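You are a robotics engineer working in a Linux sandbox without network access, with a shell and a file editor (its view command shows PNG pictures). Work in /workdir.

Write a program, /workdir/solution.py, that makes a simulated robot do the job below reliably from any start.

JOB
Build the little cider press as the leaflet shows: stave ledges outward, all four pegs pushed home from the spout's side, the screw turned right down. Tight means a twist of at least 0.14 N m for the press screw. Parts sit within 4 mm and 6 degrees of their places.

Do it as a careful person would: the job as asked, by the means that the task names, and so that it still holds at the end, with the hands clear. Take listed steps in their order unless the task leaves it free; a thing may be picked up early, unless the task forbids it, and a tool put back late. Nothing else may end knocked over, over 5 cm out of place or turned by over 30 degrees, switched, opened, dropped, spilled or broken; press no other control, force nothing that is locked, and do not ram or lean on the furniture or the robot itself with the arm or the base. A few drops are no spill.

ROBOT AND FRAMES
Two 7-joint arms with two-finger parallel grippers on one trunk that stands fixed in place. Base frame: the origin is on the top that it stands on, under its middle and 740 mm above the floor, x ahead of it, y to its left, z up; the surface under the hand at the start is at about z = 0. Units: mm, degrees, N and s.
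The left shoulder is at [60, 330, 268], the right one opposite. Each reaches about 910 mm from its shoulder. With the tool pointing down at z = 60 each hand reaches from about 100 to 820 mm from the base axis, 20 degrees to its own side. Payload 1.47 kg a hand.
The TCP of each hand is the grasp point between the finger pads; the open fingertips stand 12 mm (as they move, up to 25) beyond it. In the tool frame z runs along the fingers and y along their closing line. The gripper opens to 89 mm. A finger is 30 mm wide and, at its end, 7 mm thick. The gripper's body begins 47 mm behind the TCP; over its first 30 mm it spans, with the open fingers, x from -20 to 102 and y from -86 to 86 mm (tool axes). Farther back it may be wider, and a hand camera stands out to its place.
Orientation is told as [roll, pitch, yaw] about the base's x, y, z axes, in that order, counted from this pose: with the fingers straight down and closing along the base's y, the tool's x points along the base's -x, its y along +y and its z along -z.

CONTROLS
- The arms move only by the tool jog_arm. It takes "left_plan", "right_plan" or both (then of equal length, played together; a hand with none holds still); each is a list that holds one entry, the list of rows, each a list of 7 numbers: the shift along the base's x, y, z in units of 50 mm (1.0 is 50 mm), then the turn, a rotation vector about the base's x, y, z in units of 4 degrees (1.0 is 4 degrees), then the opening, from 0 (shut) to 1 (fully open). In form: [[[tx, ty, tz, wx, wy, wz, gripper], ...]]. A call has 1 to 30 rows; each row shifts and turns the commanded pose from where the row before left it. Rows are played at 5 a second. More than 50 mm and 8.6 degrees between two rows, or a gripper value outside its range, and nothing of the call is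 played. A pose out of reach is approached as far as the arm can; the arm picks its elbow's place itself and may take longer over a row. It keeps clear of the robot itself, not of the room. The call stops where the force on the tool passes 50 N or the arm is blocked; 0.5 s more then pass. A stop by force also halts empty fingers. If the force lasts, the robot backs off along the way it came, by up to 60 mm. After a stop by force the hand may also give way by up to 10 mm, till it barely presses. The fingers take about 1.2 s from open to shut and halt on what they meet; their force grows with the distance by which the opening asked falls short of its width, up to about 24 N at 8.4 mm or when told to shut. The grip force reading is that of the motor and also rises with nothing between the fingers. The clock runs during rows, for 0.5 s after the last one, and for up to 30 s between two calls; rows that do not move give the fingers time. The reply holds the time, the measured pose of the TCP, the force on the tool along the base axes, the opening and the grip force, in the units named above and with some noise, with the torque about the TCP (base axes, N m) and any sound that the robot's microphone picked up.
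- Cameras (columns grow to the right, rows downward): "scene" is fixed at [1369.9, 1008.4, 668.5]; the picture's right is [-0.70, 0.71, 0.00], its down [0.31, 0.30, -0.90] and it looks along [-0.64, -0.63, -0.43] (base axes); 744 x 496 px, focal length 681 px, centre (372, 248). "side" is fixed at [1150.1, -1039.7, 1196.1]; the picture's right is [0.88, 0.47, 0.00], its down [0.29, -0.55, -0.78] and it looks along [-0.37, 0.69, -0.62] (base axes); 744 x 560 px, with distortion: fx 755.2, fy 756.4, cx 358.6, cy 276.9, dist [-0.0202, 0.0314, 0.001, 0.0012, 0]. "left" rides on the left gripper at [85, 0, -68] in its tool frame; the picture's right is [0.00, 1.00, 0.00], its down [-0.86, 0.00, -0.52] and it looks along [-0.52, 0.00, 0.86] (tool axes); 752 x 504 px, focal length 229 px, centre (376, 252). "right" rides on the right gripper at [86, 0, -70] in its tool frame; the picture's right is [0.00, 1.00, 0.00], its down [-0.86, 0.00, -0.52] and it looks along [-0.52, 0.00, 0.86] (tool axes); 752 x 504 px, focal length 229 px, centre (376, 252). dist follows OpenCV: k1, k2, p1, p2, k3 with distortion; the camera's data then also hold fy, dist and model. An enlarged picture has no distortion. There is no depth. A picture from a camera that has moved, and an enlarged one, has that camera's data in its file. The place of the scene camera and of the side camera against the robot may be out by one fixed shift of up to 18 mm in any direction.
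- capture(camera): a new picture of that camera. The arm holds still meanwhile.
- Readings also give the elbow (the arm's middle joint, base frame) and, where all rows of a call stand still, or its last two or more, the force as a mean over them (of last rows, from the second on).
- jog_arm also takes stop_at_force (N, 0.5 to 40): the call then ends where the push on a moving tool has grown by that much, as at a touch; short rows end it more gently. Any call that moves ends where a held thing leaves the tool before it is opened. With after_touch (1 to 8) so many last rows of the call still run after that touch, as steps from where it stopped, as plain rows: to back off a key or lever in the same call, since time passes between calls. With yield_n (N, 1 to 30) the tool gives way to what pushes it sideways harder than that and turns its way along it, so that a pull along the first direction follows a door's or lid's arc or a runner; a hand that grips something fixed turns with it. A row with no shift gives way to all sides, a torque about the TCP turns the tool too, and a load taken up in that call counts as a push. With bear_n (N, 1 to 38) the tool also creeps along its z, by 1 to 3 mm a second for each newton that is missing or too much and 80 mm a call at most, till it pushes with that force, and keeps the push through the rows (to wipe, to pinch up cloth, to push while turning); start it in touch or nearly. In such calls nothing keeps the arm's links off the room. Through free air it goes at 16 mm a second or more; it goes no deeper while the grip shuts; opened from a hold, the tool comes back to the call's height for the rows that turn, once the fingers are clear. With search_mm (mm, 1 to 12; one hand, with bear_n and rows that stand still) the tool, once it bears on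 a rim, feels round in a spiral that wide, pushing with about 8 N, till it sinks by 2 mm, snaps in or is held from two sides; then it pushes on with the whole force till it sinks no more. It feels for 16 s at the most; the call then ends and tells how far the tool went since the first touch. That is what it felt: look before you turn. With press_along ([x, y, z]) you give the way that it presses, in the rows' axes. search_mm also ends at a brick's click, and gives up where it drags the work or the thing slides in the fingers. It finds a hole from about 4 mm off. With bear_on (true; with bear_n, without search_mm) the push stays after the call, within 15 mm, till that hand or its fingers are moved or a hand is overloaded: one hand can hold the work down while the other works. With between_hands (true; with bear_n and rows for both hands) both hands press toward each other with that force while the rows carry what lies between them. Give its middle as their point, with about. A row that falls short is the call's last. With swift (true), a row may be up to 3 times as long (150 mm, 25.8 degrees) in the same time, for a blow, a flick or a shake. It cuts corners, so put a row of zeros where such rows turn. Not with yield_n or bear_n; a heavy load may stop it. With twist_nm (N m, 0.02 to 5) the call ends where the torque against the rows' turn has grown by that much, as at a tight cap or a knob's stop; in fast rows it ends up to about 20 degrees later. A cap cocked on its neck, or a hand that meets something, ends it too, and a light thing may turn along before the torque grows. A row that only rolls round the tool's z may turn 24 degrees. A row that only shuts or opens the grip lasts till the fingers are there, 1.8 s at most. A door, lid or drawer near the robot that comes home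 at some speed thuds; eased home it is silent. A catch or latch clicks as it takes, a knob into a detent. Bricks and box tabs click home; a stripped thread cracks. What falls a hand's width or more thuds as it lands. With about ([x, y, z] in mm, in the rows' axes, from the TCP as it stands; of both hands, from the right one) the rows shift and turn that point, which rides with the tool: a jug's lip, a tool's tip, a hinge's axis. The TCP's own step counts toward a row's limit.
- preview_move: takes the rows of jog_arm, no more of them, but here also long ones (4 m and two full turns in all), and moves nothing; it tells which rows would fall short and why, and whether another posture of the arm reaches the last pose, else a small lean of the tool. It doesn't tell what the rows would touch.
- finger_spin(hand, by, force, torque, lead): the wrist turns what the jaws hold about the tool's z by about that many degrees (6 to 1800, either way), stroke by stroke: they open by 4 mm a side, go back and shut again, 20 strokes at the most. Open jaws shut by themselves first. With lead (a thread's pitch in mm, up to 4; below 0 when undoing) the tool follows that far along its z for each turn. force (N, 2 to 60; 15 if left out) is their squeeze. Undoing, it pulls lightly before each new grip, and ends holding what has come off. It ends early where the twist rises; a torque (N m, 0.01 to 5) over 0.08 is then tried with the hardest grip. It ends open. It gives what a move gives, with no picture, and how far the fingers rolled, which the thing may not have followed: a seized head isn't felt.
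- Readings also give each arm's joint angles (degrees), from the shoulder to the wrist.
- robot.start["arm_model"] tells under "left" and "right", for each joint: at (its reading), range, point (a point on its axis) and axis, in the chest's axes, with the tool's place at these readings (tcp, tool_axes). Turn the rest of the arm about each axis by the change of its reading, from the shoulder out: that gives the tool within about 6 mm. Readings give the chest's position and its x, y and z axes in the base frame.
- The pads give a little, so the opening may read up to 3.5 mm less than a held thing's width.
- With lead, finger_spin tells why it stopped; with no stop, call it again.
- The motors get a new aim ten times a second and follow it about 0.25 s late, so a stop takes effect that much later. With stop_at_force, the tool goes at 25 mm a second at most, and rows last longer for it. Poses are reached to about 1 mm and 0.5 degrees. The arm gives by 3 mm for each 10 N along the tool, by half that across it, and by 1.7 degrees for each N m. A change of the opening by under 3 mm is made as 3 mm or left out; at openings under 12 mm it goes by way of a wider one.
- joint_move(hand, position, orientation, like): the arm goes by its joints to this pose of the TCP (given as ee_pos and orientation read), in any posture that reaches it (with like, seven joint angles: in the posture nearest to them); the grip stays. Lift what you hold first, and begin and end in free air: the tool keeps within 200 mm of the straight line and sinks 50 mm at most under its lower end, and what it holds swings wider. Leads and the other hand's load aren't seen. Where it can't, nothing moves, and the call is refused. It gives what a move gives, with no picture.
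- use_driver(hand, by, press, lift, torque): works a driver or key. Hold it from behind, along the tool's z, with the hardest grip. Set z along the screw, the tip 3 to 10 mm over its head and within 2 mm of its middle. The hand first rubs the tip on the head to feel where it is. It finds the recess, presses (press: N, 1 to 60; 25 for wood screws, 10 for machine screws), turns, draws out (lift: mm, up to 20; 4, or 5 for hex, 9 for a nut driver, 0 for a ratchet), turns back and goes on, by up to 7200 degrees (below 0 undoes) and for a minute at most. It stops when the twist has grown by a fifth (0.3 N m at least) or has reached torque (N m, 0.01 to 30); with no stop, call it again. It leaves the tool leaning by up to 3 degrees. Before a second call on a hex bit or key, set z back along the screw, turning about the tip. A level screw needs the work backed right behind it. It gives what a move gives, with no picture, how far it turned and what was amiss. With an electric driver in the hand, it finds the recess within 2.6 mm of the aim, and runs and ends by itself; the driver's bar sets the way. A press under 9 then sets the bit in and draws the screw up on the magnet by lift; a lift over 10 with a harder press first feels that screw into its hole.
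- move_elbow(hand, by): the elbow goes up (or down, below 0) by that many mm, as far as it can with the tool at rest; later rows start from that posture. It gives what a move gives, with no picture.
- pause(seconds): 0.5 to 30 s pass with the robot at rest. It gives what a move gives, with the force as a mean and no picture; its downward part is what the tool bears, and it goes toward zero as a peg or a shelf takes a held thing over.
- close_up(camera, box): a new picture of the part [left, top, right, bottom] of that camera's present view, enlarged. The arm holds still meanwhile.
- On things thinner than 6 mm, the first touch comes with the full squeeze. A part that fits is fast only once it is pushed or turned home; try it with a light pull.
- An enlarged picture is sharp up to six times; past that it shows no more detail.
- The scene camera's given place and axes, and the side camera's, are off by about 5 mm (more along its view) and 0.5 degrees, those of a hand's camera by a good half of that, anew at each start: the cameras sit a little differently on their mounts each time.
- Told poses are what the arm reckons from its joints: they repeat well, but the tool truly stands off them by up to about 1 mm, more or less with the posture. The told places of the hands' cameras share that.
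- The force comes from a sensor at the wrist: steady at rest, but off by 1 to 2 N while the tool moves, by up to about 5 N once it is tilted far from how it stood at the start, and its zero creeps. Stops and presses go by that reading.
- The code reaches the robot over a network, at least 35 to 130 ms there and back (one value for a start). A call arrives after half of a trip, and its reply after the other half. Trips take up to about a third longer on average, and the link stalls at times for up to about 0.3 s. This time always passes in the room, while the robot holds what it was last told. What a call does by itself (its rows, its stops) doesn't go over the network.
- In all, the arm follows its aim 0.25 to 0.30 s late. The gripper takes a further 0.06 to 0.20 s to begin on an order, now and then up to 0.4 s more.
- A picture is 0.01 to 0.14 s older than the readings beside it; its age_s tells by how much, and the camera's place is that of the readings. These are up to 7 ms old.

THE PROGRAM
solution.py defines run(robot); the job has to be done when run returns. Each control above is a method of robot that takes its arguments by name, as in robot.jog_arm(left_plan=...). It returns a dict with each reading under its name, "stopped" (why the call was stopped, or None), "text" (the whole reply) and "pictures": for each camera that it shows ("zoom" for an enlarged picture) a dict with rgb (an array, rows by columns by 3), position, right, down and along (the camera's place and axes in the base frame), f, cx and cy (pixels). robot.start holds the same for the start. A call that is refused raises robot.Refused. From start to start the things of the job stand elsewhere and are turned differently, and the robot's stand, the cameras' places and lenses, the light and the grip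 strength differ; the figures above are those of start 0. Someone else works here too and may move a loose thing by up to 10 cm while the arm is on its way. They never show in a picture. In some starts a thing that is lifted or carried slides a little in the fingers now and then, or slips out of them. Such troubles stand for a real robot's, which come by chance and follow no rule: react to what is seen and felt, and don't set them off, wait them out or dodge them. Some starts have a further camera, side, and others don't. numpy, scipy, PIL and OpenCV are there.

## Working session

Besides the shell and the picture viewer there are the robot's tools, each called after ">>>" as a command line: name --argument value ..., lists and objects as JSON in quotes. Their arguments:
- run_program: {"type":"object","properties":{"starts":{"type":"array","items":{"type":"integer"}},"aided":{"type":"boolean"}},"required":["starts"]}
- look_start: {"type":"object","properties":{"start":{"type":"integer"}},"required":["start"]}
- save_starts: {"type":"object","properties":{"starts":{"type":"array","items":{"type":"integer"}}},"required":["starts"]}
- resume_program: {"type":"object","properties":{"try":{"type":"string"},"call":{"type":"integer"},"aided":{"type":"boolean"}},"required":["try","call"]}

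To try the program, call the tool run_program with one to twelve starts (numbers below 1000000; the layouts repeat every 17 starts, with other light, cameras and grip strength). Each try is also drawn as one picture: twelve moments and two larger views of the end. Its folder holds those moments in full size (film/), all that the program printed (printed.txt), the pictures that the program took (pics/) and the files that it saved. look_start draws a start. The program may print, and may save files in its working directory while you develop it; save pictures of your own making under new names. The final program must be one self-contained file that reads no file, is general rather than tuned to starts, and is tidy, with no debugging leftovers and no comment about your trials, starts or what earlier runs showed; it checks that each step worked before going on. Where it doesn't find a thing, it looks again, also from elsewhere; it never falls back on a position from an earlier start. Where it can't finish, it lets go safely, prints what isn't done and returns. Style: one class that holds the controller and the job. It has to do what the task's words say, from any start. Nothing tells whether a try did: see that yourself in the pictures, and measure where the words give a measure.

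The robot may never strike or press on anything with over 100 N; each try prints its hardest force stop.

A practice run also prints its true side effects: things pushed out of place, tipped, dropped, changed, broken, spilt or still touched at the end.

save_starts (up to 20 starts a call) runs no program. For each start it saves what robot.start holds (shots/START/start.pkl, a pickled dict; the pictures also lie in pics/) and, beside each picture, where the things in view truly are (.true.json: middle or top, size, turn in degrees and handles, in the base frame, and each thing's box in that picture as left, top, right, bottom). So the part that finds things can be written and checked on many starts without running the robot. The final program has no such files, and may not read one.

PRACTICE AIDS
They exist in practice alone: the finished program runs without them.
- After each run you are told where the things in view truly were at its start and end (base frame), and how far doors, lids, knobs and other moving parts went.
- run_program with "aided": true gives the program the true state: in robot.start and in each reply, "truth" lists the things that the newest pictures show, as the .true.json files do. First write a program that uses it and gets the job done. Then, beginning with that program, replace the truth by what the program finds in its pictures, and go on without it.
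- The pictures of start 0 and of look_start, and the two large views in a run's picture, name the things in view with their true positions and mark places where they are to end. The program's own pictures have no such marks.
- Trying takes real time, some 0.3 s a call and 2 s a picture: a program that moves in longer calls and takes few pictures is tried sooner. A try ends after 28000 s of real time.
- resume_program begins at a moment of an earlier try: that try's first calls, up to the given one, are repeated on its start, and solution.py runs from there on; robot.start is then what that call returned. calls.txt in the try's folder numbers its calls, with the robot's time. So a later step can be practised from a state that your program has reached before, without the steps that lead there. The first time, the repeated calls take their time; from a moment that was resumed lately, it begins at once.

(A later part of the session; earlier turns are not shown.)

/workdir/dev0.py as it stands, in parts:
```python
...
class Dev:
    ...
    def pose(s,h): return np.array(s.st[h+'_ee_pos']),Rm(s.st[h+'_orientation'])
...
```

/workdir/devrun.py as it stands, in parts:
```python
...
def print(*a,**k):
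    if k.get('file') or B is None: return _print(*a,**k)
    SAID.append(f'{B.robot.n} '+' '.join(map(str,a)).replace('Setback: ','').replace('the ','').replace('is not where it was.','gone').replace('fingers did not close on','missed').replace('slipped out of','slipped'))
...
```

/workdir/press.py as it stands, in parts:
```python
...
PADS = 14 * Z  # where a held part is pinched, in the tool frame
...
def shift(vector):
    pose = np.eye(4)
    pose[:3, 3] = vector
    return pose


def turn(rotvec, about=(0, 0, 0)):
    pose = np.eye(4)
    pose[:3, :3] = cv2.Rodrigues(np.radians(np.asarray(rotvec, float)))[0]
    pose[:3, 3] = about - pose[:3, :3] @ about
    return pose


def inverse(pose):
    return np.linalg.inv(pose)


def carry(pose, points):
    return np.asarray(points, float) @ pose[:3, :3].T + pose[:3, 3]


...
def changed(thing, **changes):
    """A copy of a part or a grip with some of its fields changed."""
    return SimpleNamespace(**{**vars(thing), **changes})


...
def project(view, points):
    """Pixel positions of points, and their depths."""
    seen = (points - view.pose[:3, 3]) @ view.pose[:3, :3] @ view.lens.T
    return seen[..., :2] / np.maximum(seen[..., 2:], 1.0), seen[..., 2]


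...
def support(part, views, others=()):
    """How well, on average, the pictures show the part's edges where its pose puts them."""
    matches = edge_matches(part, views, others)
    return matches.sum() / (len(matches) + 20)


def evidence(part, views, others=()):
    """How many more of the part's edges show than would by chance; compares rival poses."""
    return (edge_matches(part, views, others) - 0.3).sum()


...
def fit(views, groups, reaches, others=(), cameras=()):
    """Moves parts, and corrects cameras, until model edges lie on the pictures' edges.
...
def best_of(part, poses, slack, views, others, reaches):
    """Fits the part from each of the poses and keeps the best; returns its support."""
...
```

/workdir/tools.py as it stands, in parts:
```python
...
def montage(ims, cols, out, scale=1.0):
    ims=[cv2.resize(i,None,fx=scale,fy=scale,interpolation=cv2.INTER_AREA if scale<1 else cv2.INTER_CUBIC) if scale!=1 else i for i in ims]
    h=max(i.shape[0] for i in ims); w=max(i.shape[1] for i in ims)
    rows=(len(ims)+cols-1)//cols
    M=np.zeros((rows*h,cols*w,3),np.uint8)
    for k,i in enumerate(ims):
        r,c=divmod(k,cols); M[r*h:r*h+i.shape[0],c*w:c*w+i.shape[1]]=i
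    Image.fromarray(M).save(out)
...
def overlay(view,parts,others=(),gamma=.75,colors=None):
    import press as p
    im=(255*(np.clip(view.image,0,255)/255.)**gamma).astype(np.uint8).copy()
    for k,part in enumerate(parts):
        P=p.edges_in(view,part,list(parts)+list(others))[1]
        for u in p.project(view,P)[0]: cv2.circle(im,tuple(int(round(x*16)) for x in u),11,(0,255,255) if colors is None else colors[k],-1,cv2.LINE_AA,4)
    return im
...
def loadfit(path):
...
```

>>> run_program --starts '[214,215,216,217,218,219,220,222]'

```text
start 214: the program ran to its end; ended at 1730 s after 998 calls; force stops 0; side effects: none; picture: runs/044_start214/film.png
truly, at the start (base frame, mm): press bed middle [487.0, 182.0, 36.0], turned 90.0 degrees; basket stave middle [602.0, -242.0, 58.0], turned -6.0 degrees; basket stave middle [607.0, -193.0, 58.0], turned -6.0 degrees; basket stave middle [612.0, -143.0, 58.0], turned -6.0 degrees; basket stave middle [617.0, -93.0, 58.0], turned -6.0 degrees; basket stave middle [623.0, -43.0, 58.0], turned -6.0 degrees; basket stave middle [530.0, -235.0, 58.0], turned -6.0 degrees; basket stave middle [536.0, -185.0, 58.0], turned -6.0 degrees; basket stave middle [541.0, -135.0, 58.0], turned -6.0 degrees; basket stave middle [546.0, -86.0, 58.0], turned -6.0 degrees; basket stave middle [551.0, -36.0, 58.0], turned -6.0 degrees; iron hoop middle [428.0, -179.0, 18.0], turned 84.0 degrees; pressing plate middle [485.0, 455.0, 62.0], turned 90.0 degrees; oak upright middle [320.0, 440.0, 101.0], turned -152.0 degrees; oak upright middle [314.0, 570.0, 101.0], turned 144.0 degrees; dark peg middle [661.0, 378.0, 13.0], turned -119.0 degrees
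truly, at the end (base frame, mm): press bed middle [487.0, 182.0, 36.0], turned 90.0 degrees; basket stave middle [426.0, 197.0, 102.0], turned 162.0 degrees; basket stave middle [445.0, 140.0, 102.0], turned -126.0 degrees; basket stave middle [427.0, 165.0, 102.0], turned -162.0 degrees; basket stave middle [445.0, 224.0, 102.0], turned 126.0 degrees; basket stave middle [525.0, 198.0, 102.0], turned 18.0 degrees; basket stave middle [506.0, 140.0, 102.0], turned -54.0 degrees; basket stave middle [476.0, 130.0, 102.0], turned -90.0 degrees; basket stave middle [525.0, 165.0, 102.0], turned -18.0 degrees; basket stave middle [506.0, 224.0, 102.0], turned 54.0 degrees; basket stave middle [475.0, 233.0, 102.0], turned 90.0 degrees; iron hoop middle [475.0, 182.0, 142.0], turned -90.0 degrees; pressing plate middle [476.0, 182.0, 120.0], turned 147.0 degrees; oak upright middle [475.0, 299.0, 123.0], turned -90.0 degrees; oak upright middle [476.0, 63.0, 123.0], turned -90.0 degrees; dark peg middle [483.0, 299.0, 34.0], turned 90.0 degrees
164 stave does not sit in its place.; 410 DROP hoop [ 353. -171.   97.]; 412 hoop slipped left hand.; 435 missed hoop.; 442 hoop gone; 532 DROP plate [492. 422. 270.]; 534 plate slipped left hand.; 634 DROP peg [621. 522. 194.]; 636 peg slipped left hand.; 711 missed peg.; 723 peg slipped left hand.; 998 The press is built.
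placed 20 real 2178

start 215: the program ran to its end; ended at 1630 s after 946 calls; force stops 0; side effects: fp peg0 on the floor; picture: runs/044_start215/film.png
truly, at the start (base frame, mm): press bed middle [502.0, 182.0, 36.0], turned 92.0 degrees; basket stave middle [597.0, -231.0, 58.0], turned -2.0 degrees; basket stave middle [598.0, -181.0, 58.0], turned -2.0 degrees; basket stave middle [600.0, -131.0, 58.0], turned -2.0 degrees; basket stave middle [601.0, -81.0, 58.0], turned -2.0 degrees; basket stave middle [603.0, -31.0, 58.0], turned -2.0 degrees; basket stave middle [525.0, -229.0, 58.0], turned -2.0 degrees; basket stave middle [526.0, -179.0, 58.0], turned -2.0 degrees; basket stave middle [528.0, -129.0, 58.0], turned -2.0 degrees; basket stave middle [529.0, -79.0, 58.0], turned -2.0 degrees; basket stave middle [531.0, -29.0, 58.0], turned -2.0 degrees; iron hoop middle [418.0, -181.0, 18.0], turned 88.0 degrees; pressing plate middle [453.0, 406.0, 62.0], turned -72.0 degrees; oak upright middle [304.0, 418.0, 101.0], turned -31.0 degrees; oak upright middle [237.0, 591.0, 18.0], turned -151.0 degrees; dark peg middle [583.0, 395.0, 22.0], turned 90.0 degrees
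truly, at the end (base frame, mm): press bed middle [502.0, 182.0, 36.0], turned 92.0 degrees; basket stave middle [441.0, 196.0, 102.0], turned 165.0 degrees; basket stave middle [462.0, 139.0, 102.0], turned -123.0 degrees; basket stave middle [493.0, 130.0, 102.0], turned -88.0 degrees; basket stave middle [523.0, 141.0, 102.0], turned -52.0 degrees; basket stave middle [489.0, 234.0, 102.0], turned 92.0 degrees; basket stave middle [442.0, 164.0, 102.0], turned -159.0 degrees; basket stave middle [541.0, 168.0, 102.0], turned -16.0 degrees; basket stave middle [539.0, 199.0, 102.0], turned 20.0 degrees; basket stave middle [520.0, 225.0, 102.0], turned 56.0 degrees; basket stave middle [459.0, 222.0, 102.0], turned 128.0 degrees; iron hoop middle [491.0, 182.0, 142.0], turned -87.0 degrees; pressing plate middle [492.0, 182.0, 120.0], turned -69.0 degrees; oak upright middle [495.0, 64.0, 123.0], turned 92.0 degrees; oak upright middle [486.0, 300.0, 123.0], turned 92.0 degrees; dark peg middle [778.0, 419.0, -733.0], turned -39.0 degrees
64. 381. 301.]; 442 plate slipped left hand.; 609 DROP beam [546. 624. 191.]; 611 beam slipped left hand.; 634 beam slipped left hand.; 716 DROP peg [610. 406. 157.]; 718 peg slipped left hand.; 735 peg gone; 754 peg gone; 790 peg cannot be gripped where it was.; 828 peg gone; 839 peg cannot be gripped where it was.; 868 peg gone; 920 peg gone; 944 peg cannot be gripped where it was.; 946 Not done: upper pegs, screw.
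placed 18 real 2198

start 216: the program ran to its end; ended at 1701 s after 933 calls; force stops 0; side effects: none; picture: runs/044_start216/film.png
truly, at the start (base frame, mm): press bed middle [470.0, 194.0, 36.0], turned 90.0 degrees; basket stave middle [602.0, -247.0, 58.0], turned -3.0 degrees; basket stave middle [605.0, -197.0, 58.0], turned -3.0 degrees; basket stave middle [608.0, -147.0, 58.0], turned -3.0 degrees; basket stave middle [611.0, -97.0, 58.0], turned -3.0 degrees; basket stave middle [614.0, -48.0, 58.0], turned -3.0 degrees; basket stave middle [530.0, -243.0, 58.0], turned -3.0 degrees; basket stave middle [533.0, -193.0, 58.0], turned -3.0 degrees; basket stave middle [536.0, -143.0, 58.0], turned -3.0 degrees; basket stave middle [539.0, -93.0, 58.0], turned -3.0 degrees; basket stave middle [542.0, -43.0, 58.0], turned -3.0 degrees; iron hoop middle [425.0, -192.0, 18.0], turned 87.0 degrees; pressing plate middle [491.0, 485.0, 62.0], turned 88.0 degrees; oak upright middle [489.0, 539.0, 37.0], turned 120.0 degrees; oak upright middle [330.0, 462.0, 101.0], turned 39.0 degrees; dark peg middle [678.0, 447.0, 11.0], turned -88.0 degrees
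truly, at the end (base frame, mm): press bed middle [470.0, 194.0, 36.0], turned 90.0 degrees; basket stave middle [409.0, 210.0, 102.0], turned 162.0 degrees; basket stave middle [428.0, 152.0, 102.0], turned -126.0 degrees; basket stave middle [410.0, 177.0, 102.0], turned -162.0 degrees; basket stave middle [428.0, 236.0, 102.0], turned 126.0 degrees; basket stave middle [508.0, 178.0, 102.0], turned -18.0 degrees; basket stave middle [489.0, 152.0, 102.0], turned -54.0 degrees; basket stave middle [459.0, 142.0, 102.0], turned -90.0 degrees; basket stave middle [508.0, 210.0, 102.0], turned 18.0 degrees; basket stave middle [488.0, 236.0, 102.0], turned 54.0 degrees; basket stave middle [459.0, 245.0, 102.0], turned 90.0 degrees; iron hoop middle [459.0, 193.0, 142.0], turned 90.0 degrees; pressing plate middle [459.0, 194.0, 120.0], turned -176.0 degrees; oak upright middle [458.0, 312.0, 123.0], turned -90.0 degrees; oak upright middle [459.0, 76.0, 123.0], turned 90.0 degrees; dark peg middle [468.0, 76.0, 210.0], turned 92.0 degrees
434 DROP plate [492. 485. 233.]; 436 plate slipped left hand.; 509 upright slipped left hand.; 631 DROP beam [510. 602. 218.]; 633 beam slipped left hand.; 715 DROP peg [595. 440. 179.]; 717 peg slipped left hand.; 738 missed peg.; 747 missed peg.; 933 The press is built.
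placed 20 real 2144

start 217: the program ran to its end; ended at 2386 s after 1421 calls; force stops 0; side effects: none; picture: runs/044_start217/film.png
truly, at the start (base frame, mm): press bed middle [487.0, 182.0, 36.0], turned 94.0 degrees; basket stave middle [601.0, -223.0, 58.0], turned 1.0 degrees; basket stave middle [601.0, -173.0, 58.0], turned 1.0 degrees; basket stave middle [600.0, -123.0, 58.0], turned 1.0 degrees; basket stave middle [599.0, -73.0, 58.0], turned 1.0 degrees; basket stave middle [598.0, -23.0, 58.0], turned 1.0 degrees; basket stave middle [529.0, -224.0, 58.0], turned 1.0 degrees; basket stave middle [529.0, -174.0, 58.0], turned 1.0 degrees; basket stave middle [528.0, -124.0, 58.0], turned 1.0 degrees; basket stave middle [527.0, -74.0, 58.0], turned 1.0 degrees; basket stave middle [526.0, -24.0, 58.0], turned 1.0 degrees; iron hoop middle [421.0, -181.0, 18.0], turned 91.0 degrees; pressing plate middle [485.0, 455.0, 62.0], turned 90.0 degrees; oak upright middle [416.0, 313.0, 59.0], turned -176.0 degrees; oak upright middle [325.0, 349.0, 101.0], turned 128.0 degrees; dark peg middle [583.0, 395.0, 22.0], turned 90.0 degrees
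truly, at the end (base frame, mm): press bed middle [487.0, 182.0, 36.0], turned 94.0 degrees; basket stave middle [426.0, 194.0, 102.0], turned 166.0 degrees; basket stave middle [448.0, 137.0, 102.0], turned -122.0 degrees; basket stave middle [428.0, 161.0, 102.0], turned -158.0 degrees; basket stave middle [443.0, 220.0, 102.0], turned 129.0 degrees; basket stave middle [526.0, 168.0, 102.0], turned -15.0 degrees; basket stave middle [509.0, 141.0, 102.0], turned -50.0 degrees; basket stave middle [479.0, 129.0, 102.0], turned -86.0 degrees; basket stave middle [524.0, 200.0, 102.0], turned 21.0 degrees; basket stave middle [504.0, 225.0, 102.0], turned 57.0 degrees; basket stave middle [472.0, 233.0, 102.0], turned 93.0 degrees; iron hoop middle [477.0, 181.0, 142.0], turned 93.0 degrees; pressing plate middle [476.0, 180.0, 120.0], turned 131.0 degrees; oak upright middle [484.0, 63.0, 123.0], turned -86.0 degrees; oak upright middle [469.0, 299.0, 123.0], turned 94.0 degrees; dark peg middle [476.0, 300.0, 210.0], turned 94.0 degrees
w slipped right hand.; 688 DROP beam [526. 622. 190.]; 690 beam slipped left hand.; 738 DROP peg [616. 479. 164.]; 740 peg slipped left hand.; 927 screw did not go into its place.; 947 missed screw.; 947 screw cannot be gripped where it was.; 1069 screw did not go into its place.; 1163 screw did not go into its place.; 1257 screw did not go into its place.; 1382 screw did not go into its place.; 1419 Not done: screw.
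placed 19 real 3038

start 218: the program ran to its end; ended at 1605 s after 954 calls; force stops 0; side effects: fp peg3 on the floor; picture: runs/044_start218/film.png
truly, at the start (base frame, mm): press bed middle [494.0, 176.0, 36.0], turned 88.0 degrees; basket stave middle [609.0, -237.0, 58.0], turned -1.0 degrees; basket stave middle [610.0, -187.0, 58.0], turned -1.0 degrees; basket stave middle [611.0, -137.0, 58.0], turned -1.0 degrees; basket stave middle [612.0, -87.0, 58.0], turned -1.0 degrees; basket stave middle [613.0, -37.0, 58.0], turned -1.0 degrees; basket stave middle [537.0, -235.0, 58.0], turned -1.0 degrees; basket stave middle [538.0, -185.0, 58.0], turned -1.0 degrees; basket stave middle [539.0, -135.0, 58.0], turned -1.0 degrees; basket stave middle [540.0, -85.0, 58.0], turned -1.0 degrees; basket stave middle [541.0, -35.0, 58.0], turned -1.0 degrees; iron hoop middle [430.0, -188.0, 18.0], turned 89.0 degrees; pressing plate middle [474.0, 481.0, 62.0], turned -154.0 degrees; oak upright middle [285.0, 372.0, 101.0], turned -15.0 degrees; oak upright middle [472.0, 404.0, 28.0], turned 94.0 degrees; dark peg middle [584.0, 395.0, 22.0], turned 90.0 degrees
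truly, at the end (base frame, mm): press bed middle [494.0, 176.0, 36.0], turned 88.0 degrees; basket stave middle [434.0, 195.0, 102.0], turned 159.0 degrees; basket stave middle [451.0, 136.0, 102.0], turned -128.0 degrees; basket stave middle [433.0, 163.0, 102.0], turned -164.0 degrees; basket stave middle [533.0, 190.0, 102.0], turned 16.0 degrees; basket stave middle [531.0, 159.0, 102.0], turned -20.0 degrees; basket stave middle [512.0, 133.0, 102.0], turned -57.0 degrees; basket stave middle [481.0, 124.0, 102.0], turned -92.0 degrees; basket stave middle [485.0, 228.0, 102.0], turned 88.0 degrees; basket stave middle [515.0, 217.0, 102.0], turned 52.0 degrees; basket stave middle [454.0, 220.0, 102.0], turned 124.0 degrees; iron hoop middle [483.0, 176.0, 142.0], turned 88.0 degrees; pressing plate middle [483.0, 176.0, 120.0], turned -3.0 degrees; oak upright middle [487.0, 294.0, 123.0], turned 88.0 degrees; oak upright middle [478.0, 59.0, 123.0], turned -92.0 degrees; dark peg middle [485.0, 58.0, 210.0], turned 88.0 degrees
501 peg slipped left hand.; 641 DROP beam [575. 562. 219.]; 643 beam slipped left hand.; 692 DROP peg [615. 396. 225.]; 694 peg slipped left hand.; 739 peg cannot be gripped where it was.; 755 peg gone; 778 peg cannot be gripped where it was.; 805 peg gone; 832 peg gone; 844 peg cannot be gripped where it was.; 886 peg gone; 939 peg gone; 952 peg cannot be gripped where it was.; 954 Not done: upper pegs, screw.
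placed 18 real 2186

start 219: the program ran to its end; ended at 1741 s after 936 calls; force stops 0; side effects: none; picture: runs/044_start219/film.png
truly, at the start (base frame, mm): press bed middle [485.0, 190.0, 36.0], turned 90.0 degrees; basket stave middle [601.0, -213.0, 58.0], turned 2.0 degrees; basket stave middle [599.0, -163.0, 58.0], turned 2.0 degrees; basket stave middle [598.0, -113.0, 58.0], turned 2.0 degrees; basket stave middle [597.0, -63.0, 58.0], turned 2.0 degrees; basket stave middle [595.0, -13.0, 58.0], turned 2.0 degrees; basket stave middle [529.0, -215.0, 58.0], turned 2.0 degrees; basket stave middle [527.0, -165.0, 58.0], turned 2.0 degrees; basket stave middle [526.0, -115.0, 58.0], turned 2.0 degrees; basket stave middle [525.0, -65.0, 58.0], turned 2.0 degrees; basket stave middle [523.0, -15.0, 58.0], turned 2.0 degrees; iron hoop middle [420.0, -172.0, 18.0], turned 92.0 degrees; pressing plate middle [474.0, 439.0, 62.0], turned -162.0 degrees; oak upright middle [260.0, 600.0, 16.0], turned 58.0 degrees; oak upright middle [327.0, 367.0, 21.0], turned -124.0 degrees; dark peg middle [634.0, 397.0, 17.0], turned -81.0 degrees
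truly, at the end (base frame, mm): press bed middle [485.0, 190.0, 36.0], turned 90.0 degrees; basket stave middle [425.0, 206.0, 102.0], turned 162.0 degrees; basket stave middle [444.0, 148.0, 102.0], turned -126.0 degrees; basket stave middle [425.0, 174.0, 102.0], turned -162.0 degrees; basket stave middle [524.0, 206.0, 102.0], turned 18.0 degrees; basket stave middle [523.0, 174.0, 102.0], turned -18.0 degrees; basket stave middle [504.0, 148.0, 102.0], turned -54.0 degrees; basket stave middle [474.0, 139.0, 102.0], turned -90.0 degrees; basket stave middle [474.0, 242.0, 102.0], turned 90.0 degrees; basket stave middle [504.0, 232.0, 102.0], turned 54.0 degrees; basket stave middle [444.0, 232.0, 102.0], turned 126.0 degrees; iron hoop middle [474.0, 189.0, 142.0], turned 90.0 degrees; pressing plate middle [476.0, 190.0, 120.0], turned -151.0 degrees; oak upright middle [474.0, 308.0, 123.0], turned -90.0 degrees; oak upright middle [474.0, 72.0, 123.0], turned -90.0 degrees; dark peg middle [482.0, 307.0, 210.0], turned 90.0 degrees
439 DROP upright [315. 567. 290.]; 441 upright slipped left hand.; 486 there is no free way for right arm.; 572 DROP peg [624. 521. 140.]; 574 peg slipped left hand.; 666 DROP beam [530. 582. 159.]; 668 beam slipped left hand.; 748 missed peg.; 936 The press is built.
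placed 20 real 2408

start 220: the program ran to its end; ended at 1540 s after 927 calls; force stops 0; side effects: fp peg0 on the floor; picture: runs/044_start220/film.png
truly, at the start (base frame, mm): press bed middle [493.0, 216.0, 36.0], turned 2.0 degrees; basket stave middle [615.0, -231.0, 58.0], turned 1.0 degrees; basket stave middle [614.0, -181.0, 58.0], turned 1.0 degrees; basket stave middle [614.0, -131.0, 58.0], turned 1.0 degrees; basket stave middle [613.0, -81.0, 58.0], turned 1.0 degrees; basket stave middle [613.0, -31.0, 58.0], turned 1.0 degrees; basket stave middle [543.0, -232.0, 58.0], turned 1.0 degrees; basket stave middle [542.0, -182.0, 58.0], turned 1.0 degrees; basket stave middle [542.0, -132.0, 58.0], turned 1.0 degrees; basket stave middle [541.0, -82.0, 58.0], turned 1.0 degrees; basket stave middle [541.0, -32.0, 58.0], turned 1.0 degrees; iron hoop middle [434.0, -188.0, 18.0], turned 91.0 degrees; pressing plate middle [447.0, 461.0, 62.0], turned 108.0 degrees; oak upright middle [429.0, 350.0, 101.0], turned 82.0 degrees; oak upright middle [321.0, 382.0, 101.0], turned -62.0 degrees; dark peg middle [648.0, 355.0, 6.0], turned -105.0 degrees
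truly, at the end (base frame, mm): press bed middle [493.0, 216.0, 36.0], turned 2.0 degrees; basket stave middle [452.0, 195.0, 102.0], turned -142.0 degrees; basket stave middle [479.0, 177.0, 102.0], turned -106.0 degrees; basket stave middle [545.0, 229.0, 102.0], turned 2.0 degrees; basket stave middle [511.0, 178.0, 102.0], turned -70.0 degrees; basket stave middle [534.0, 259.0, 102.0], turned 38.0 degrees; basket stave middle [441.0, 225.0, 102.0], turned -178.0 degrees; basket stave middle [475.0, 275.0, 102.0], turned 110.0 degrees; basket stave middle [536.0, 199.0, 102.0], turned -34.0 degrees; basket stave middle [507.0, 277.0, 102.0], turned 74.0 degrees; basket stave middle [450.0, 256.0, 102.0], turned 146.0 degrees; iron hoop middle [493.0, 227.0, 142.0], turned 2.0 degrees; pressing plate middle [494.0, 227.0, 120.0], turned -76.0 degrees; oak upright middle [375.0, 222.0, 123.0], turned 3.0 degrees; oak upright middle [610.0, 232.0, 123.0], turned -177.0 degrees; dark peg middle [1296.0, 272.0, -733.0], turned -118.0 degrees
DROP upright [331. 381. 358.]; 443 upright slipped left hand.; 596 DROP beam [479. 608. 130.]; 598 beam slipped left hand.; 680 DROP peg [682. 352. 239.]; 682 peg slipped left hand.; 706 peg cannot be gripped where it was.; 717 peg cannot be gripped where it was.; 746 peg gone; 774 peg gone; 836 peg gone; 861 peg cannot be gripped where it was.; 901 peg gone; 925 a peg was not found.; 927 Not done: upper pegs, screw.
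placed 18 real 2149

start 222: the program ran to its end; ended at 1564 s after 896 calls; force stops 0; side effects: none; picture: runs/044_start222/film.png
truly, at the start (base frame, mm): press bed middle [448.0, 190.0, 36.0], turned 81.0 degrees; basket stave middle [619.0, -222.0, 58.0], turned 3.0 degrees; basket stave middle [617.0, -172.0, 58.0], turned 3.0 degrees; basket stave middle [614.0, -122.0, 58.0], turned 3.0 degrees; basket stave middle [611.0, -72.0, 58.0], turned 3.0 degrees; basket stave middle [609.0, -22.0, 58.0], turned 3.0 degrees; basket stave middle [548.0, -226.0, 58.0], turned 3.0 degrees; basket stave middle [545.0, -176.0, 58.0], turned 3.0 degrees; basket stave middle [542.0, -126.0, 58.0], turned 3.0 degrees; basket stave middle [539.0, -76.0, 58.0], turned 3.0 degrees; basket stave middle [537.0, -26.0, 58.0], turned 3.0 degrees; iron hoop middle [423.0, -203.0, 18.0], turned -94.0 degrees; pressing plate middle [452.0, 464.0, 62.0], turned -112.0 degrees; oak upright middle [300.0, 421.0, 101.0], turned 74.0 degrees; oak upright middle [297.0, 515.0, 101.0], turned 150.0 degrees; dark peg middle [583.0, 395.0, 22.0], turned 90.0 degrees
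truly, at the end (base frame, mm): press bed middle [448.0, 190.0, 36.0], turned 81.0 degrees; basket stave middle [390.0, 215.0, 102.0], turned 153.0 degrees; basket stave middle [400.0, 156.0, 102.0], turned -135.0 degrees; basket stave middle [385.0, 184.0, 102.0], turned -171.0 degrees; basket stave middle [482.0, 169.0, 102.0], turned -27.0 degrees; basket stave middle [473.0, 229.0, 102.0], turned 45.0 degrees; basket stave middle [460.0, 146.0, 102.0], turned -63.0 degrees; basket stave middle [428.0, 141.0, 102.0], turned -99.0 degrees; basket stave middle [413.0, 239.0, 102.0], turned 117.0 degrees; basket stave middle [487.0, 200.0, 102.0], turned 9.0 degrees; basket stave middle [444.0, 244.0, 102.0], turned 81.0 degrees; iron hoop middle [436.0, 193.0, 142.0], turned -99.0 degrees; pressing plate middle [437.0, 193.0, 120.0], turned -158.0 degrees; oak upright middle [455.0, 309.0, 123.0], turned 81.0 degrees; oak upright middle [418.0, 76.0, 123.0], turned 81.0 degrees; dark peg middle [425.0, 75.0, 210.0], turned 81.0 degrees
421 DROP plate [456. 454. 270.]; 423 plate slipped left hand.; 581 DROP peg [630. 375. 119.]; 583 peg slipped left hand.; 748 DROP screw [421. -58. 358.]; 750 screw slipped left hand.; 896 The press is built.
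placed 20 real 1994
```

```bash
cd /workdir; grep -n "screw" runs/044_start217/log.txt | grep -E "^[0-9]+:#" | grep -E "aside|put|EXC|inspect screw|survey" | cut -d: -f2- | cut -c1-170 | head -24; ./lh 044_start217 845 930 150 | head -30; grep "fit held screw" runs/044_start217/log.txt | head -8 | cut -c1-150
```

```text
# 419 aside screw
# inspect screw ([409.8, -51.3, 113.6], [90.7, -0.2, -0.1]) right grip ([-0.0, -0.0, 5.0], [165.0, 0.0, 180.0]) 24
#  fit inspect screw [-0.52  1.32  1.54 -0.24  0.43 -0.01] s0.70/0.66
# put screw right cost 14.1 ([490.1, -349.9, 104.0], [-89.3, -0.2, -0.1])
# EXC the screw slipped out of the right hand
# 445 survey_again [ 480. -207.  250.] new [('screw', ([366.2, -232.6, 21.2], [-40.9, -9.6, 98.3]), np.float64(0.46))] missing {} 14
# 445 aside screw
# inspect screw ([366.2, -232.6, 21.2], [-40.9, -9.6, 98.3]) left grip ([-0.0, 19.4, -34.8], [90.0, 75.0, 180.0]) 13
#  fit inspect screw [ 0.27  0.01 -0.52  9.42  0.14 -0.61] s0.63/0.61
# inspect screw ([366.7, -232.4, 21.3], [-40.6, -9.0, 107.7]) left grip ([-0.0, 21.3, -34.3], [90.0, 75.0, 180.0]) 13
#  fit inspect screw [-0.1  -0.1  -0.2   1.49 -0.13  0.04] s0.61/0.60
# put screw left cost 11.4 ([393.2, -313.2, 12.0], [-135.0, 0.0, 90.0])
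# inspect screw ([395.3, -314.2, 13.0], [-135.1, 0.1, 90.2]) right grip ([-0.0, 21.3, -34.3], [90.0, 75.0, 180.0]) 13
#  fit inspect screw [ 0.62  1.06  0.63 -5.07 -0.01  0.75] s0.57/0.58
# put screw right cost 22.0 [19]
# EXC the screw did not go into its place
# 927 aside screw
# put screw right cost 2.0 ([273.2, 226.8, 12.0], [-135.0, 0.0, 90.0])
# inspect screw ([274.9, 227.8, 12.9], [-136.1, -5.7, 89.8]) right grip ([-0.0, 21.3, -34.3], [-90.0, -75.0, 180.0]) 13
#  fit inspect screw [-0.25  2.2   0.05 -4.9   0.82  0.94] s0.60/0.65
# EXC the fingers did not close on the screw
# 947 aside screw
# EXC the screw cannot be gripped where it was
# 961 survey_again [311. 191.  10.] new [('screw', ([275.5, 228.7, 10.1], [-135.7, -6.5, 87.7]), np.float64(0.51))] missing {} 20
849 #  enter False [ 0.48  0.21 48.68 -0.25  0.26 -0.38]
858 #  enter False [ 0.2  -0.65 48.69  0.27  0.06 -0.25]
867 #  enter False [-0.02 -0.2  48.47  0.11 -0.32  0.27]
876 #  enter False [ 0.19 -0.24 48.26 -0.24  0.01  0.17]
885 #  enter False [ 0.73 -0.48 48.49 -0.2   0.05 -0.29]
894 #  enter False [-0.34  0.13 48.35  0.09  0.05  0.13]
903 #  enter False [ 0.6  -0.72 48.51  0.11  0.05  0.15]
912 #  enter False [ 0.72 -0.76 48.29  0.16  0.01  0.16]
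914 #  no swing right ([452.2, 179.8, 326.3], [-176.8, 75.1, -179.9]) ([355.7, 120.3, 343.3], [-0.0, -12.0, 180.0])
926 # 927 survey_again [475. 181. 277.] new [] missing {} 14
926 # EXC the screw did not go into its place
926 # 927 aside screw
926 # put screw right cost 2.0 ([273.2, 226.8, 12.0], [-135.0, 0.0, 90.0])
#  fit held screw [-1.88 -0.07  1.58  0.    0.    0.11] s0.61 2s
#  fit held screw [-0.69 -0.08  0.35 -0.14  0.04  0.09] s0.61/0.46 3s
#  fit held screw [-0.73 -0.08  0.09 -0.07  0.04  0.05] s0.59/0.44 6s
#  fit held screw [-0.67 -0.06  0.03 -0.1   0.05  0.05] s0.60/0.45 3s
#  fit held screw [-0.49 -0.05  0.31 -0.12  0.08  0.05] s0.63/0.41 3s
#  fit held screw [-0.72 -0.08  0.42 -0.13  0.01  0.07] s0.62/0.47 3s
#  fit held screw [-0.69 -0.07  0.3  -0.15  0.05  0.03] s0.62/0.48 3s
#  fit held screw [-0.35 -0.08  0.29 -0.14  0.04  0.04] s0.63/0.48 3s
```

```bash
cd /workdir && ls runs/044_start217 | grep "08[45].*held" | tr '\n' ' '; ./lg 044_start217 838 851 150 | head -22; cat > tmp/t5.py <<'E'
from tools import *
from press import *
import glob
fs=sorted(glob.glob('runs/044_start217/fit08[45]*held*'))[:2]
ims=[]
for f in fs:
    V,P,O=loadfit(f[5:]); ims+=[overlay(v,P,O) for v in V]
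montage(ims,2,'tmp/m1.png',.7)
E
./p tmp/t5.py
```

```text
fit0845_held.pkl fit0854_held.pkl 839 r 1437.5 [452.9,179.1,309.1] [-0.1,-74.9,3.3] F [1.55,0.06,-2.44] T [0.03,0.06,0.0] g 13.5 
840 r 1439.5 [452.0,179.8,305.3] [0.0,-75.0,3.3] F [1.8,0.3,0.1] T [0.04,-0.01,0.0] g 13.5 ["row 7: F
# enter False [-0.16 0.04 48.46 0.04 -0.12 0.33]
841 r 1442.1 [452.1,179.8,333.7] [-1.3,-75.2,4.0] F [1.43,0.24,-2.43] T [0.02,0.02,-0.05] g 13.5 
842 r 1443.3 [452.3,179.5,326.2] [-1.3,-75.2,4.0] F [1.55,0.37,-2.3] T [0.01,0.07,-0.03] g 13.5 
# fit guide beam [-0.02 -0.19 0.12 -0.01 -0.01 0.04] 0.72
# fit held screw [-0.73 -0.08 0.09 -0.07 0.04 0.05] s0.59/0.44 6s
846 r 1449.8 [452.4,179.9,310.9] [-1.3,-75.2,4.1] F [1.51,0.34,-2.02] T [0.02,0.09,-0.01] g 13.5 
# fit guide beam [ 0.1 -0.24 -0.11 -0.01 -0.01 0.05] 0.75
848 r 1451.3 [452.4,182.7,308.6] [-1.3,-75.2,4.0] F [1.65,0.25,-2.15] T [0.03,0.1,-0.02] g 13.5 
849 r 1453.4 [452.5,182.5,305.3] [-1.2,-75.3,3.9] F [1.6,0.4,0.5] T [0.03,0.05,-0.03] g 13.5 ["row 8: F
# enter False [ 0.48 0.21 48.68 -0.25 0.26 -0.38]
850 r 1456.0 [452.9,180.5,334.0] [-0.4,-74.7,3.1] F [1.75,0.38,-2.02] T [0.02,0.13,-0.03] g 13.5 
851 r 1457.2 [452.8,180.5,326.0] [-0.4,-74.7,3.2] F [1.95,0.35,-2.23] T [0.02,0.11,-0.03] g 13.5 
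# fit guide beam [ 0.02 0.29 -0.09 -0. -0.01 -0.06] 0.72
# fit held screw [-0.67 -0.06 0.03 -0.1 0.05 0.05] s0.60/0.45 3s
```

View /workdir/tmp/m1.png

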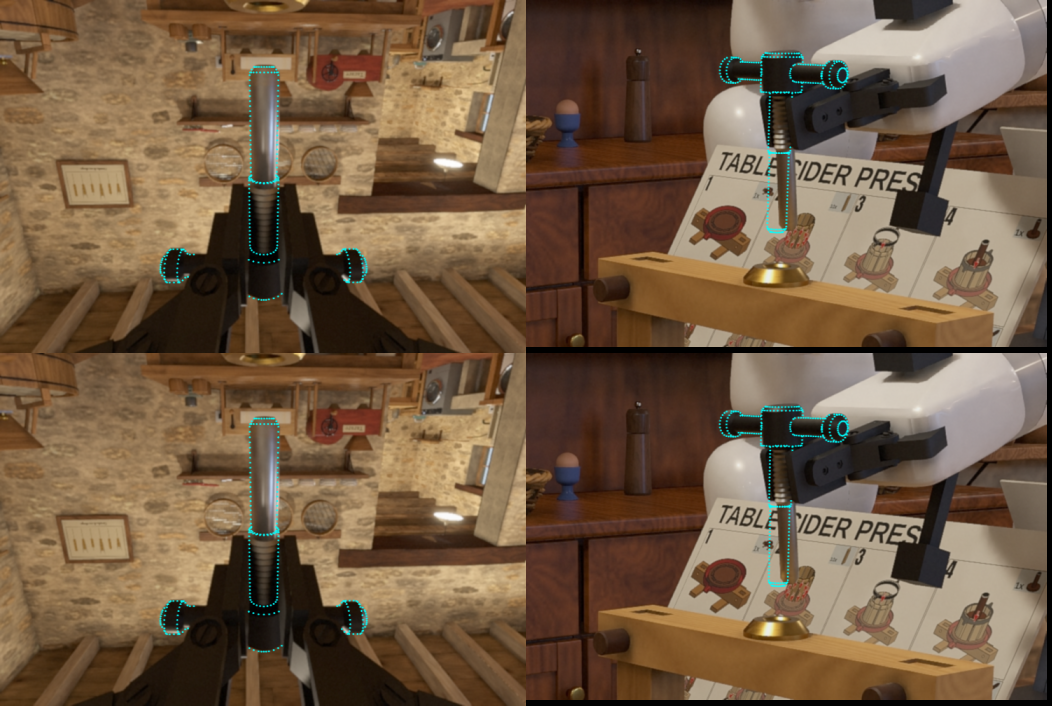

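```bash
cd /workdir && cat > tmp/t5.py <<'E'
from tools import *
from press import *
import glob,time
np.set_printoptions(precision=2,suppress=True,linewidth=200)
def dif(A,B):
    D=inverse(A)@B; return np.r_[D[:3,3],Rotation.from_matrix(D[:3,:3]).as_rotvec(degrees=True)].round(2)
def test(f):
    V,P,O=loadfit(f[5:]); p=P[0]
    if len(V)<2: return
    O=[o for o in O if not (o.name==p.name and o.hand)]
    a=p.pose; e0=evidence(p,V,O); s0=[round(support(p,[v],O),2) for v in V]
    best_of(p,[turn(k*Y,PADS)@a for k in range(-12,13,3)],[.5,.3,.5,.15,1.5,.15],V,O,(2,1.5,1,.7,.5,.4))
    D=p.pose@inverse(a)
    print(f[9:],p.name,dif(shift(PADS),D@shift(PADS)),s0,[round(float(support(p,[v],O)),2) for v in V],round(evidence(p,V,O)-e0))
fs=sorted(glob.glob('runs/044_start217/fit*held*'))
for f in fs[-44:][::5]: test(f)
print('others')
for f in sorted(glob.glob('runs/044_start22[02]/fit*held*'))[::3]: test(f)
E
./p tmp/t5.py | sed 's/np.float64//g' | head -40
```

```text
start217/fit0881_held.pkl screw [-0.16  0.04 -0.12 -0.07  0.19 -0.02] [(0.62), (0.48)] [0.6, 0.5] 1
start217/fit0979_held.pkl screw [ 0.16 -0.   -0.57 -0.04 -1.33  0.03] [(0.6), (0.42)] [0.6, 0.42] 0
start217/fit1025_held.pkl screw [ 0.14  0.03 -0.25 -0.02 -0.51  0.01] [(0.59), (0.39)] [0.59, 0.4] 4
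start217/fit1083_held.pkl screw [ 0.22 -0.03 -0.73 -0.05 -1.82  0.06] [(0.58), (0.4)] [0.6, 0.43] 15
start217/fit1128_held.pkl screw [ 0.13 -0.01 -0.72 -0.04 -1.9   0.03] [(0.58), (0.37)] [0.6, 0.38] 11
start217/fit1186_held.pkl screw [ 0.19 -0.03 -0.66 -0.09 -1.63  0.06] [(0.58), (0.4)] [0.59, 0.42] 11
start217/fit1231_held.pkl screw [ 0.13 -0.07 -0.74 -0.05 -1.9   0.06] [(0.58), (0.35)] [0.59, 0.37] 9
start217/fit1303_held.pkl screw [-0.04  0.04 -0.12 -0.01 -0.09 -0.04] [(0.59), (0.44)] [0.58, 0.45] 4
start217/fit1353_held.pkl screw [ 0.31  0.11 -0.34 -0.04 -0.46 -0.07] [(0.59), (0.39)] [0.58, 0.44] 16
others
start220/fit0132_held.pkl stave [-0.01  0.19 -0.2  -0.09  0.07 -0.05] [(0.67), (0.43)] [0.64, 0.5] 0
start220/fit0205_held.pkl stave [ 0.17  0.02  0.01  0.04 -0.44 -0.02] [(0.54), (0.58)] [0.54, 0.61] 4
start220/fit0287_held.pkl stave [-0.5   0.02 -0.02  0.04  0.27  0.02] [(0.65), (0.54)] [0.63, 0.62] 13
start220/fit0360_held.pkl stave [-0.15 -0.03  0.02 -0.03 -0.01  0.  ] [(0.65), (0.59)] [0.65, 0.62] 6
start220/fit0471_held.pkl upright [-0.16 -0.23 -0.02  0.02 -0.09  0.05] [(0.72), (0.55)] [0.69, 0.61] 18
start220/fit0565_held.pkl peg [ 0.24  0.05 -0.04  0.   -0.14  0.03] [(0.64), (0.64)] [0.65, 0.64] 2
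start222/fit0131_held.pkl stave [ 0.16  0.01 -0.14 -0.    0.35 -0.01] [(0.68), (0.51)] [0.67, 0.58] 10
start222/fit0188_held.pkl stave [ 0.19  0.01 -0.03  0.03 -0.11 -0.01] [(0.65), (0.65)] [0.64, 0.67] 4
start222/fit0260_held.pkl stave [0.16 0.05 0.07 0.03 0.04 0.  ] [(0.62), (0.61)] [0.61, 0.6] -2
start222/fit0333_held.pkl stave [-0.    0.11 -0.07 -0.03 -1.06 -0.03] [(0.64), (0.57)] [0.67, 0.58] 8
start222/fit0390_held.pkl hoop [-0.04 -0.04 -0.1  -0.01  0.2   0.02] [(0.65), (0.64)] [0.63, 0.68] 6
start222/fit0500_held.pkl upright [-0.01 -0.11 -0.06 -0.02  0.17  0.01] [(0.55), (0.65)] [0.52, 0.71] 10
start222/fit0543_held.pkl peg [ 0.34 -0.03 -0.11  0.   -0.35  0.  ] [(0.64), (0.49)] [0.65, 0.55] 7
start222/fit0620_held.pkl peg [ 0.31 -0.04 -0.19  0.   -0.18  0.  ] [(0.66), (0.44)] [0.66, 0.5] 5
start222/fit0687_held.pkl peg [ 0.07 -0.03 -0.13  0.    0.13  0.01] [(0.66), (0.58)] [0.66, 0.59] 1
```

```bash
cd /workdir && cat > tmp/t6.py <<'E'
from tools import *
from press import *
import glob
ims=[]
for f in ['044_start217/fit0845_held*','044_start217/fit1128_held*']:
    V,P,O=loadfit(f); v=V[1]; O=[o for o in O if not (o.name==P[0].name and o.hand)]
    T=v.tools[P[0].hand]@P[0].pose; u,w=project(v,carry(T,np.array([[0,0,-60.]])))[:2] if 0 else (None,None)
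    a=overlay(v,P,O); raw=np.uint8(v.image.clip(0,255))
    h,w=a.shape[:2]; ims+=[cv2.resize(x[int(.1*h):int(.9*h),int(.3*w):int(.7*w)],None,fx=2,fy=2) for x in (raw,a)]
    print([ (k,round(evidence(changed(P[0],pose=turn(k*Y,PADS)@P[0].pose),[v],O))) for k in range(-12,13,2)])
montage(ims,4,'tmp/m1.png',.55)
E
./p tmp/t6.py
```

```text
[(-12, 15), (-10, 13), (-8, 26), (-6, 35), (-4, 49), (-2, 63), (0, 57), (2, 20), (4, 6), (6, 12), (8, 32), (10, 47), (12, 43)]
[(-12, 24), (-10, 32), (-8, 21), (-6, 27), (-4, 25), (-2, 21), (0, 32), (2, 33), (4, 26), (6, 10), (8, 3), (10, 0), (12, 1)]
```

View /workdir/tmp/m1.png

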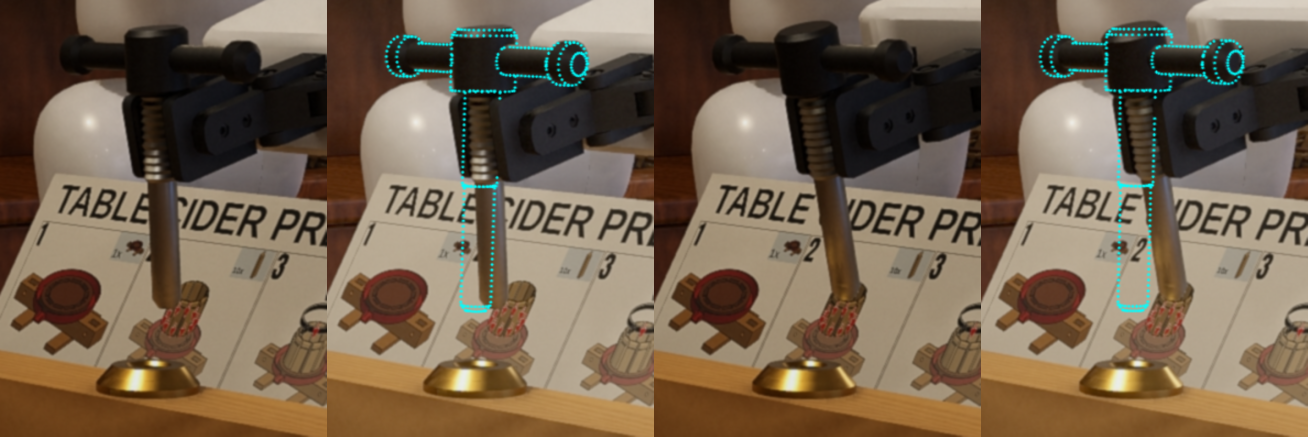

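```bash
cd /workdir && grep -n "^PADS" src/*.py; cat > tmp/t5.py <<'E'
from tools import *
from press import *
import glob,time
np.set_printoptions(precision=2,suppress=True,linewidth=200)
def dif(A,B):
    D=inverse(A)@B; return np.r_[D[:3,3],Rotation.from_matrix(D[:3,:3]).as_rotvec(degrees=True)].round(2)
ims=[]
for f in ['044_start217/fit0845_held*','044_start217/fit1128_held*','044_start217/fit0979_held*','044_start217/fit1303_held*']:
    V,P,O=loadfit(f); p=P[0]; O=[o for o in O if not (o.name==p.name and o.hand)]; a=p.pose; R=[]
    for k in range(-6,25,3):
        for z in (-3,0,3):
            q=changed(p,pose=shift(z*Z)@turn(k*Y,PADS)@a); fit(V,[([q],[1.5,.5,1.5,.15,1.5,1])],(2,1.5,1,.7,.5,.4),O)
            R.append((evidence(q,V,O),[round(evidence(q,[v],O)) for v in V],dif(shift(PADS),q.pose@inverse(a)@shift(PADS)),q))
    R.sort(key=lambda r:-r[0]); print(f,[round(evidence(p,[v],O)) for v in V]); last=[]
    for r in R:
        if all(abs(r[2][4]-x)>2 for x in last) and len(last)<4: print('   ',round(r[0]),r[1],r[2]); last.append(r[2][4])
    x=overlay(V[1],[R[0][3]],O); h,w=x.shape[:2]; ims+=[cv2.resize(x[int(.1*h):int(.9*h),int(.3*w):int(.7*w)],None,fx=2,fy=2)]
montage(ims,4,'tmp/m1.png',.55)
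E
./p tmp/t5.py
```

```text
src/a_geometry.py:19:PADS = 14 * Z  # where a held part is pinched, in the tool frame
044_start217/fit0845_held* [87, 57]
    219 [79, 140] [-0.64  0.16 -3.28 -0.06  5.87  0.1 ]
    173 [78, 95] [-0.49  0.18 -1.44 -0.03  2.83  0.05]
    149 [75, 73] [-0.3   0.07 -0.1  -0.03  0.01 -0.05]
    141 [73, 68] [-0.37 -0.03  2.56 -0.02 -5.36 -0.15]
044_start217/fit1128_held* [108, 32]
    179 [128, 51] [ 0.9   0.02 -3.24 -0.04 -6.68  0.03]
    168 [112, 56] [ 0.63  0.24 -2.11 -0.02 -3.85 -0.13]
    150 [109, 42] [ 0.22 -0.03 -0.63 -0.01 -1.1   0.06]
    141 [98, 43] [-0.34  0.14  4.1   0.01  8.65  0.16]
044_start217/fit0979_held* [114, 52]
    212 [137, 75] [ 1.14  0.01 -3.84 -0.02 -7.81  0.1 ]
    185 [120, 65] [ 0.67  0.08 -2.07 -0.03 -3.94  0.07]
    169 [113, 56] [ 0.2  -0.05 -0.34 -0.03 -0.68  0.2 ]
    165 [107, 58] [ 0.12 -0.05  0.61 -0.    1.56  0.32]
044_start217/fit1303_held* [89, 61]
    154 [82, 72] [-0.08  0.03 -0.32 -0.    0.25 -0.21]
    147 [91, 56] [ 0.41  0.06  1.44 -0.05 -2.86 -0.07]
    145 [70, 76] [-0.67  0.01 -2.42  0.02  3.47 -0.11]
    139 [82, 58] [-0.79  0.05 -3.28  0.02  5.75 -0.21]
```

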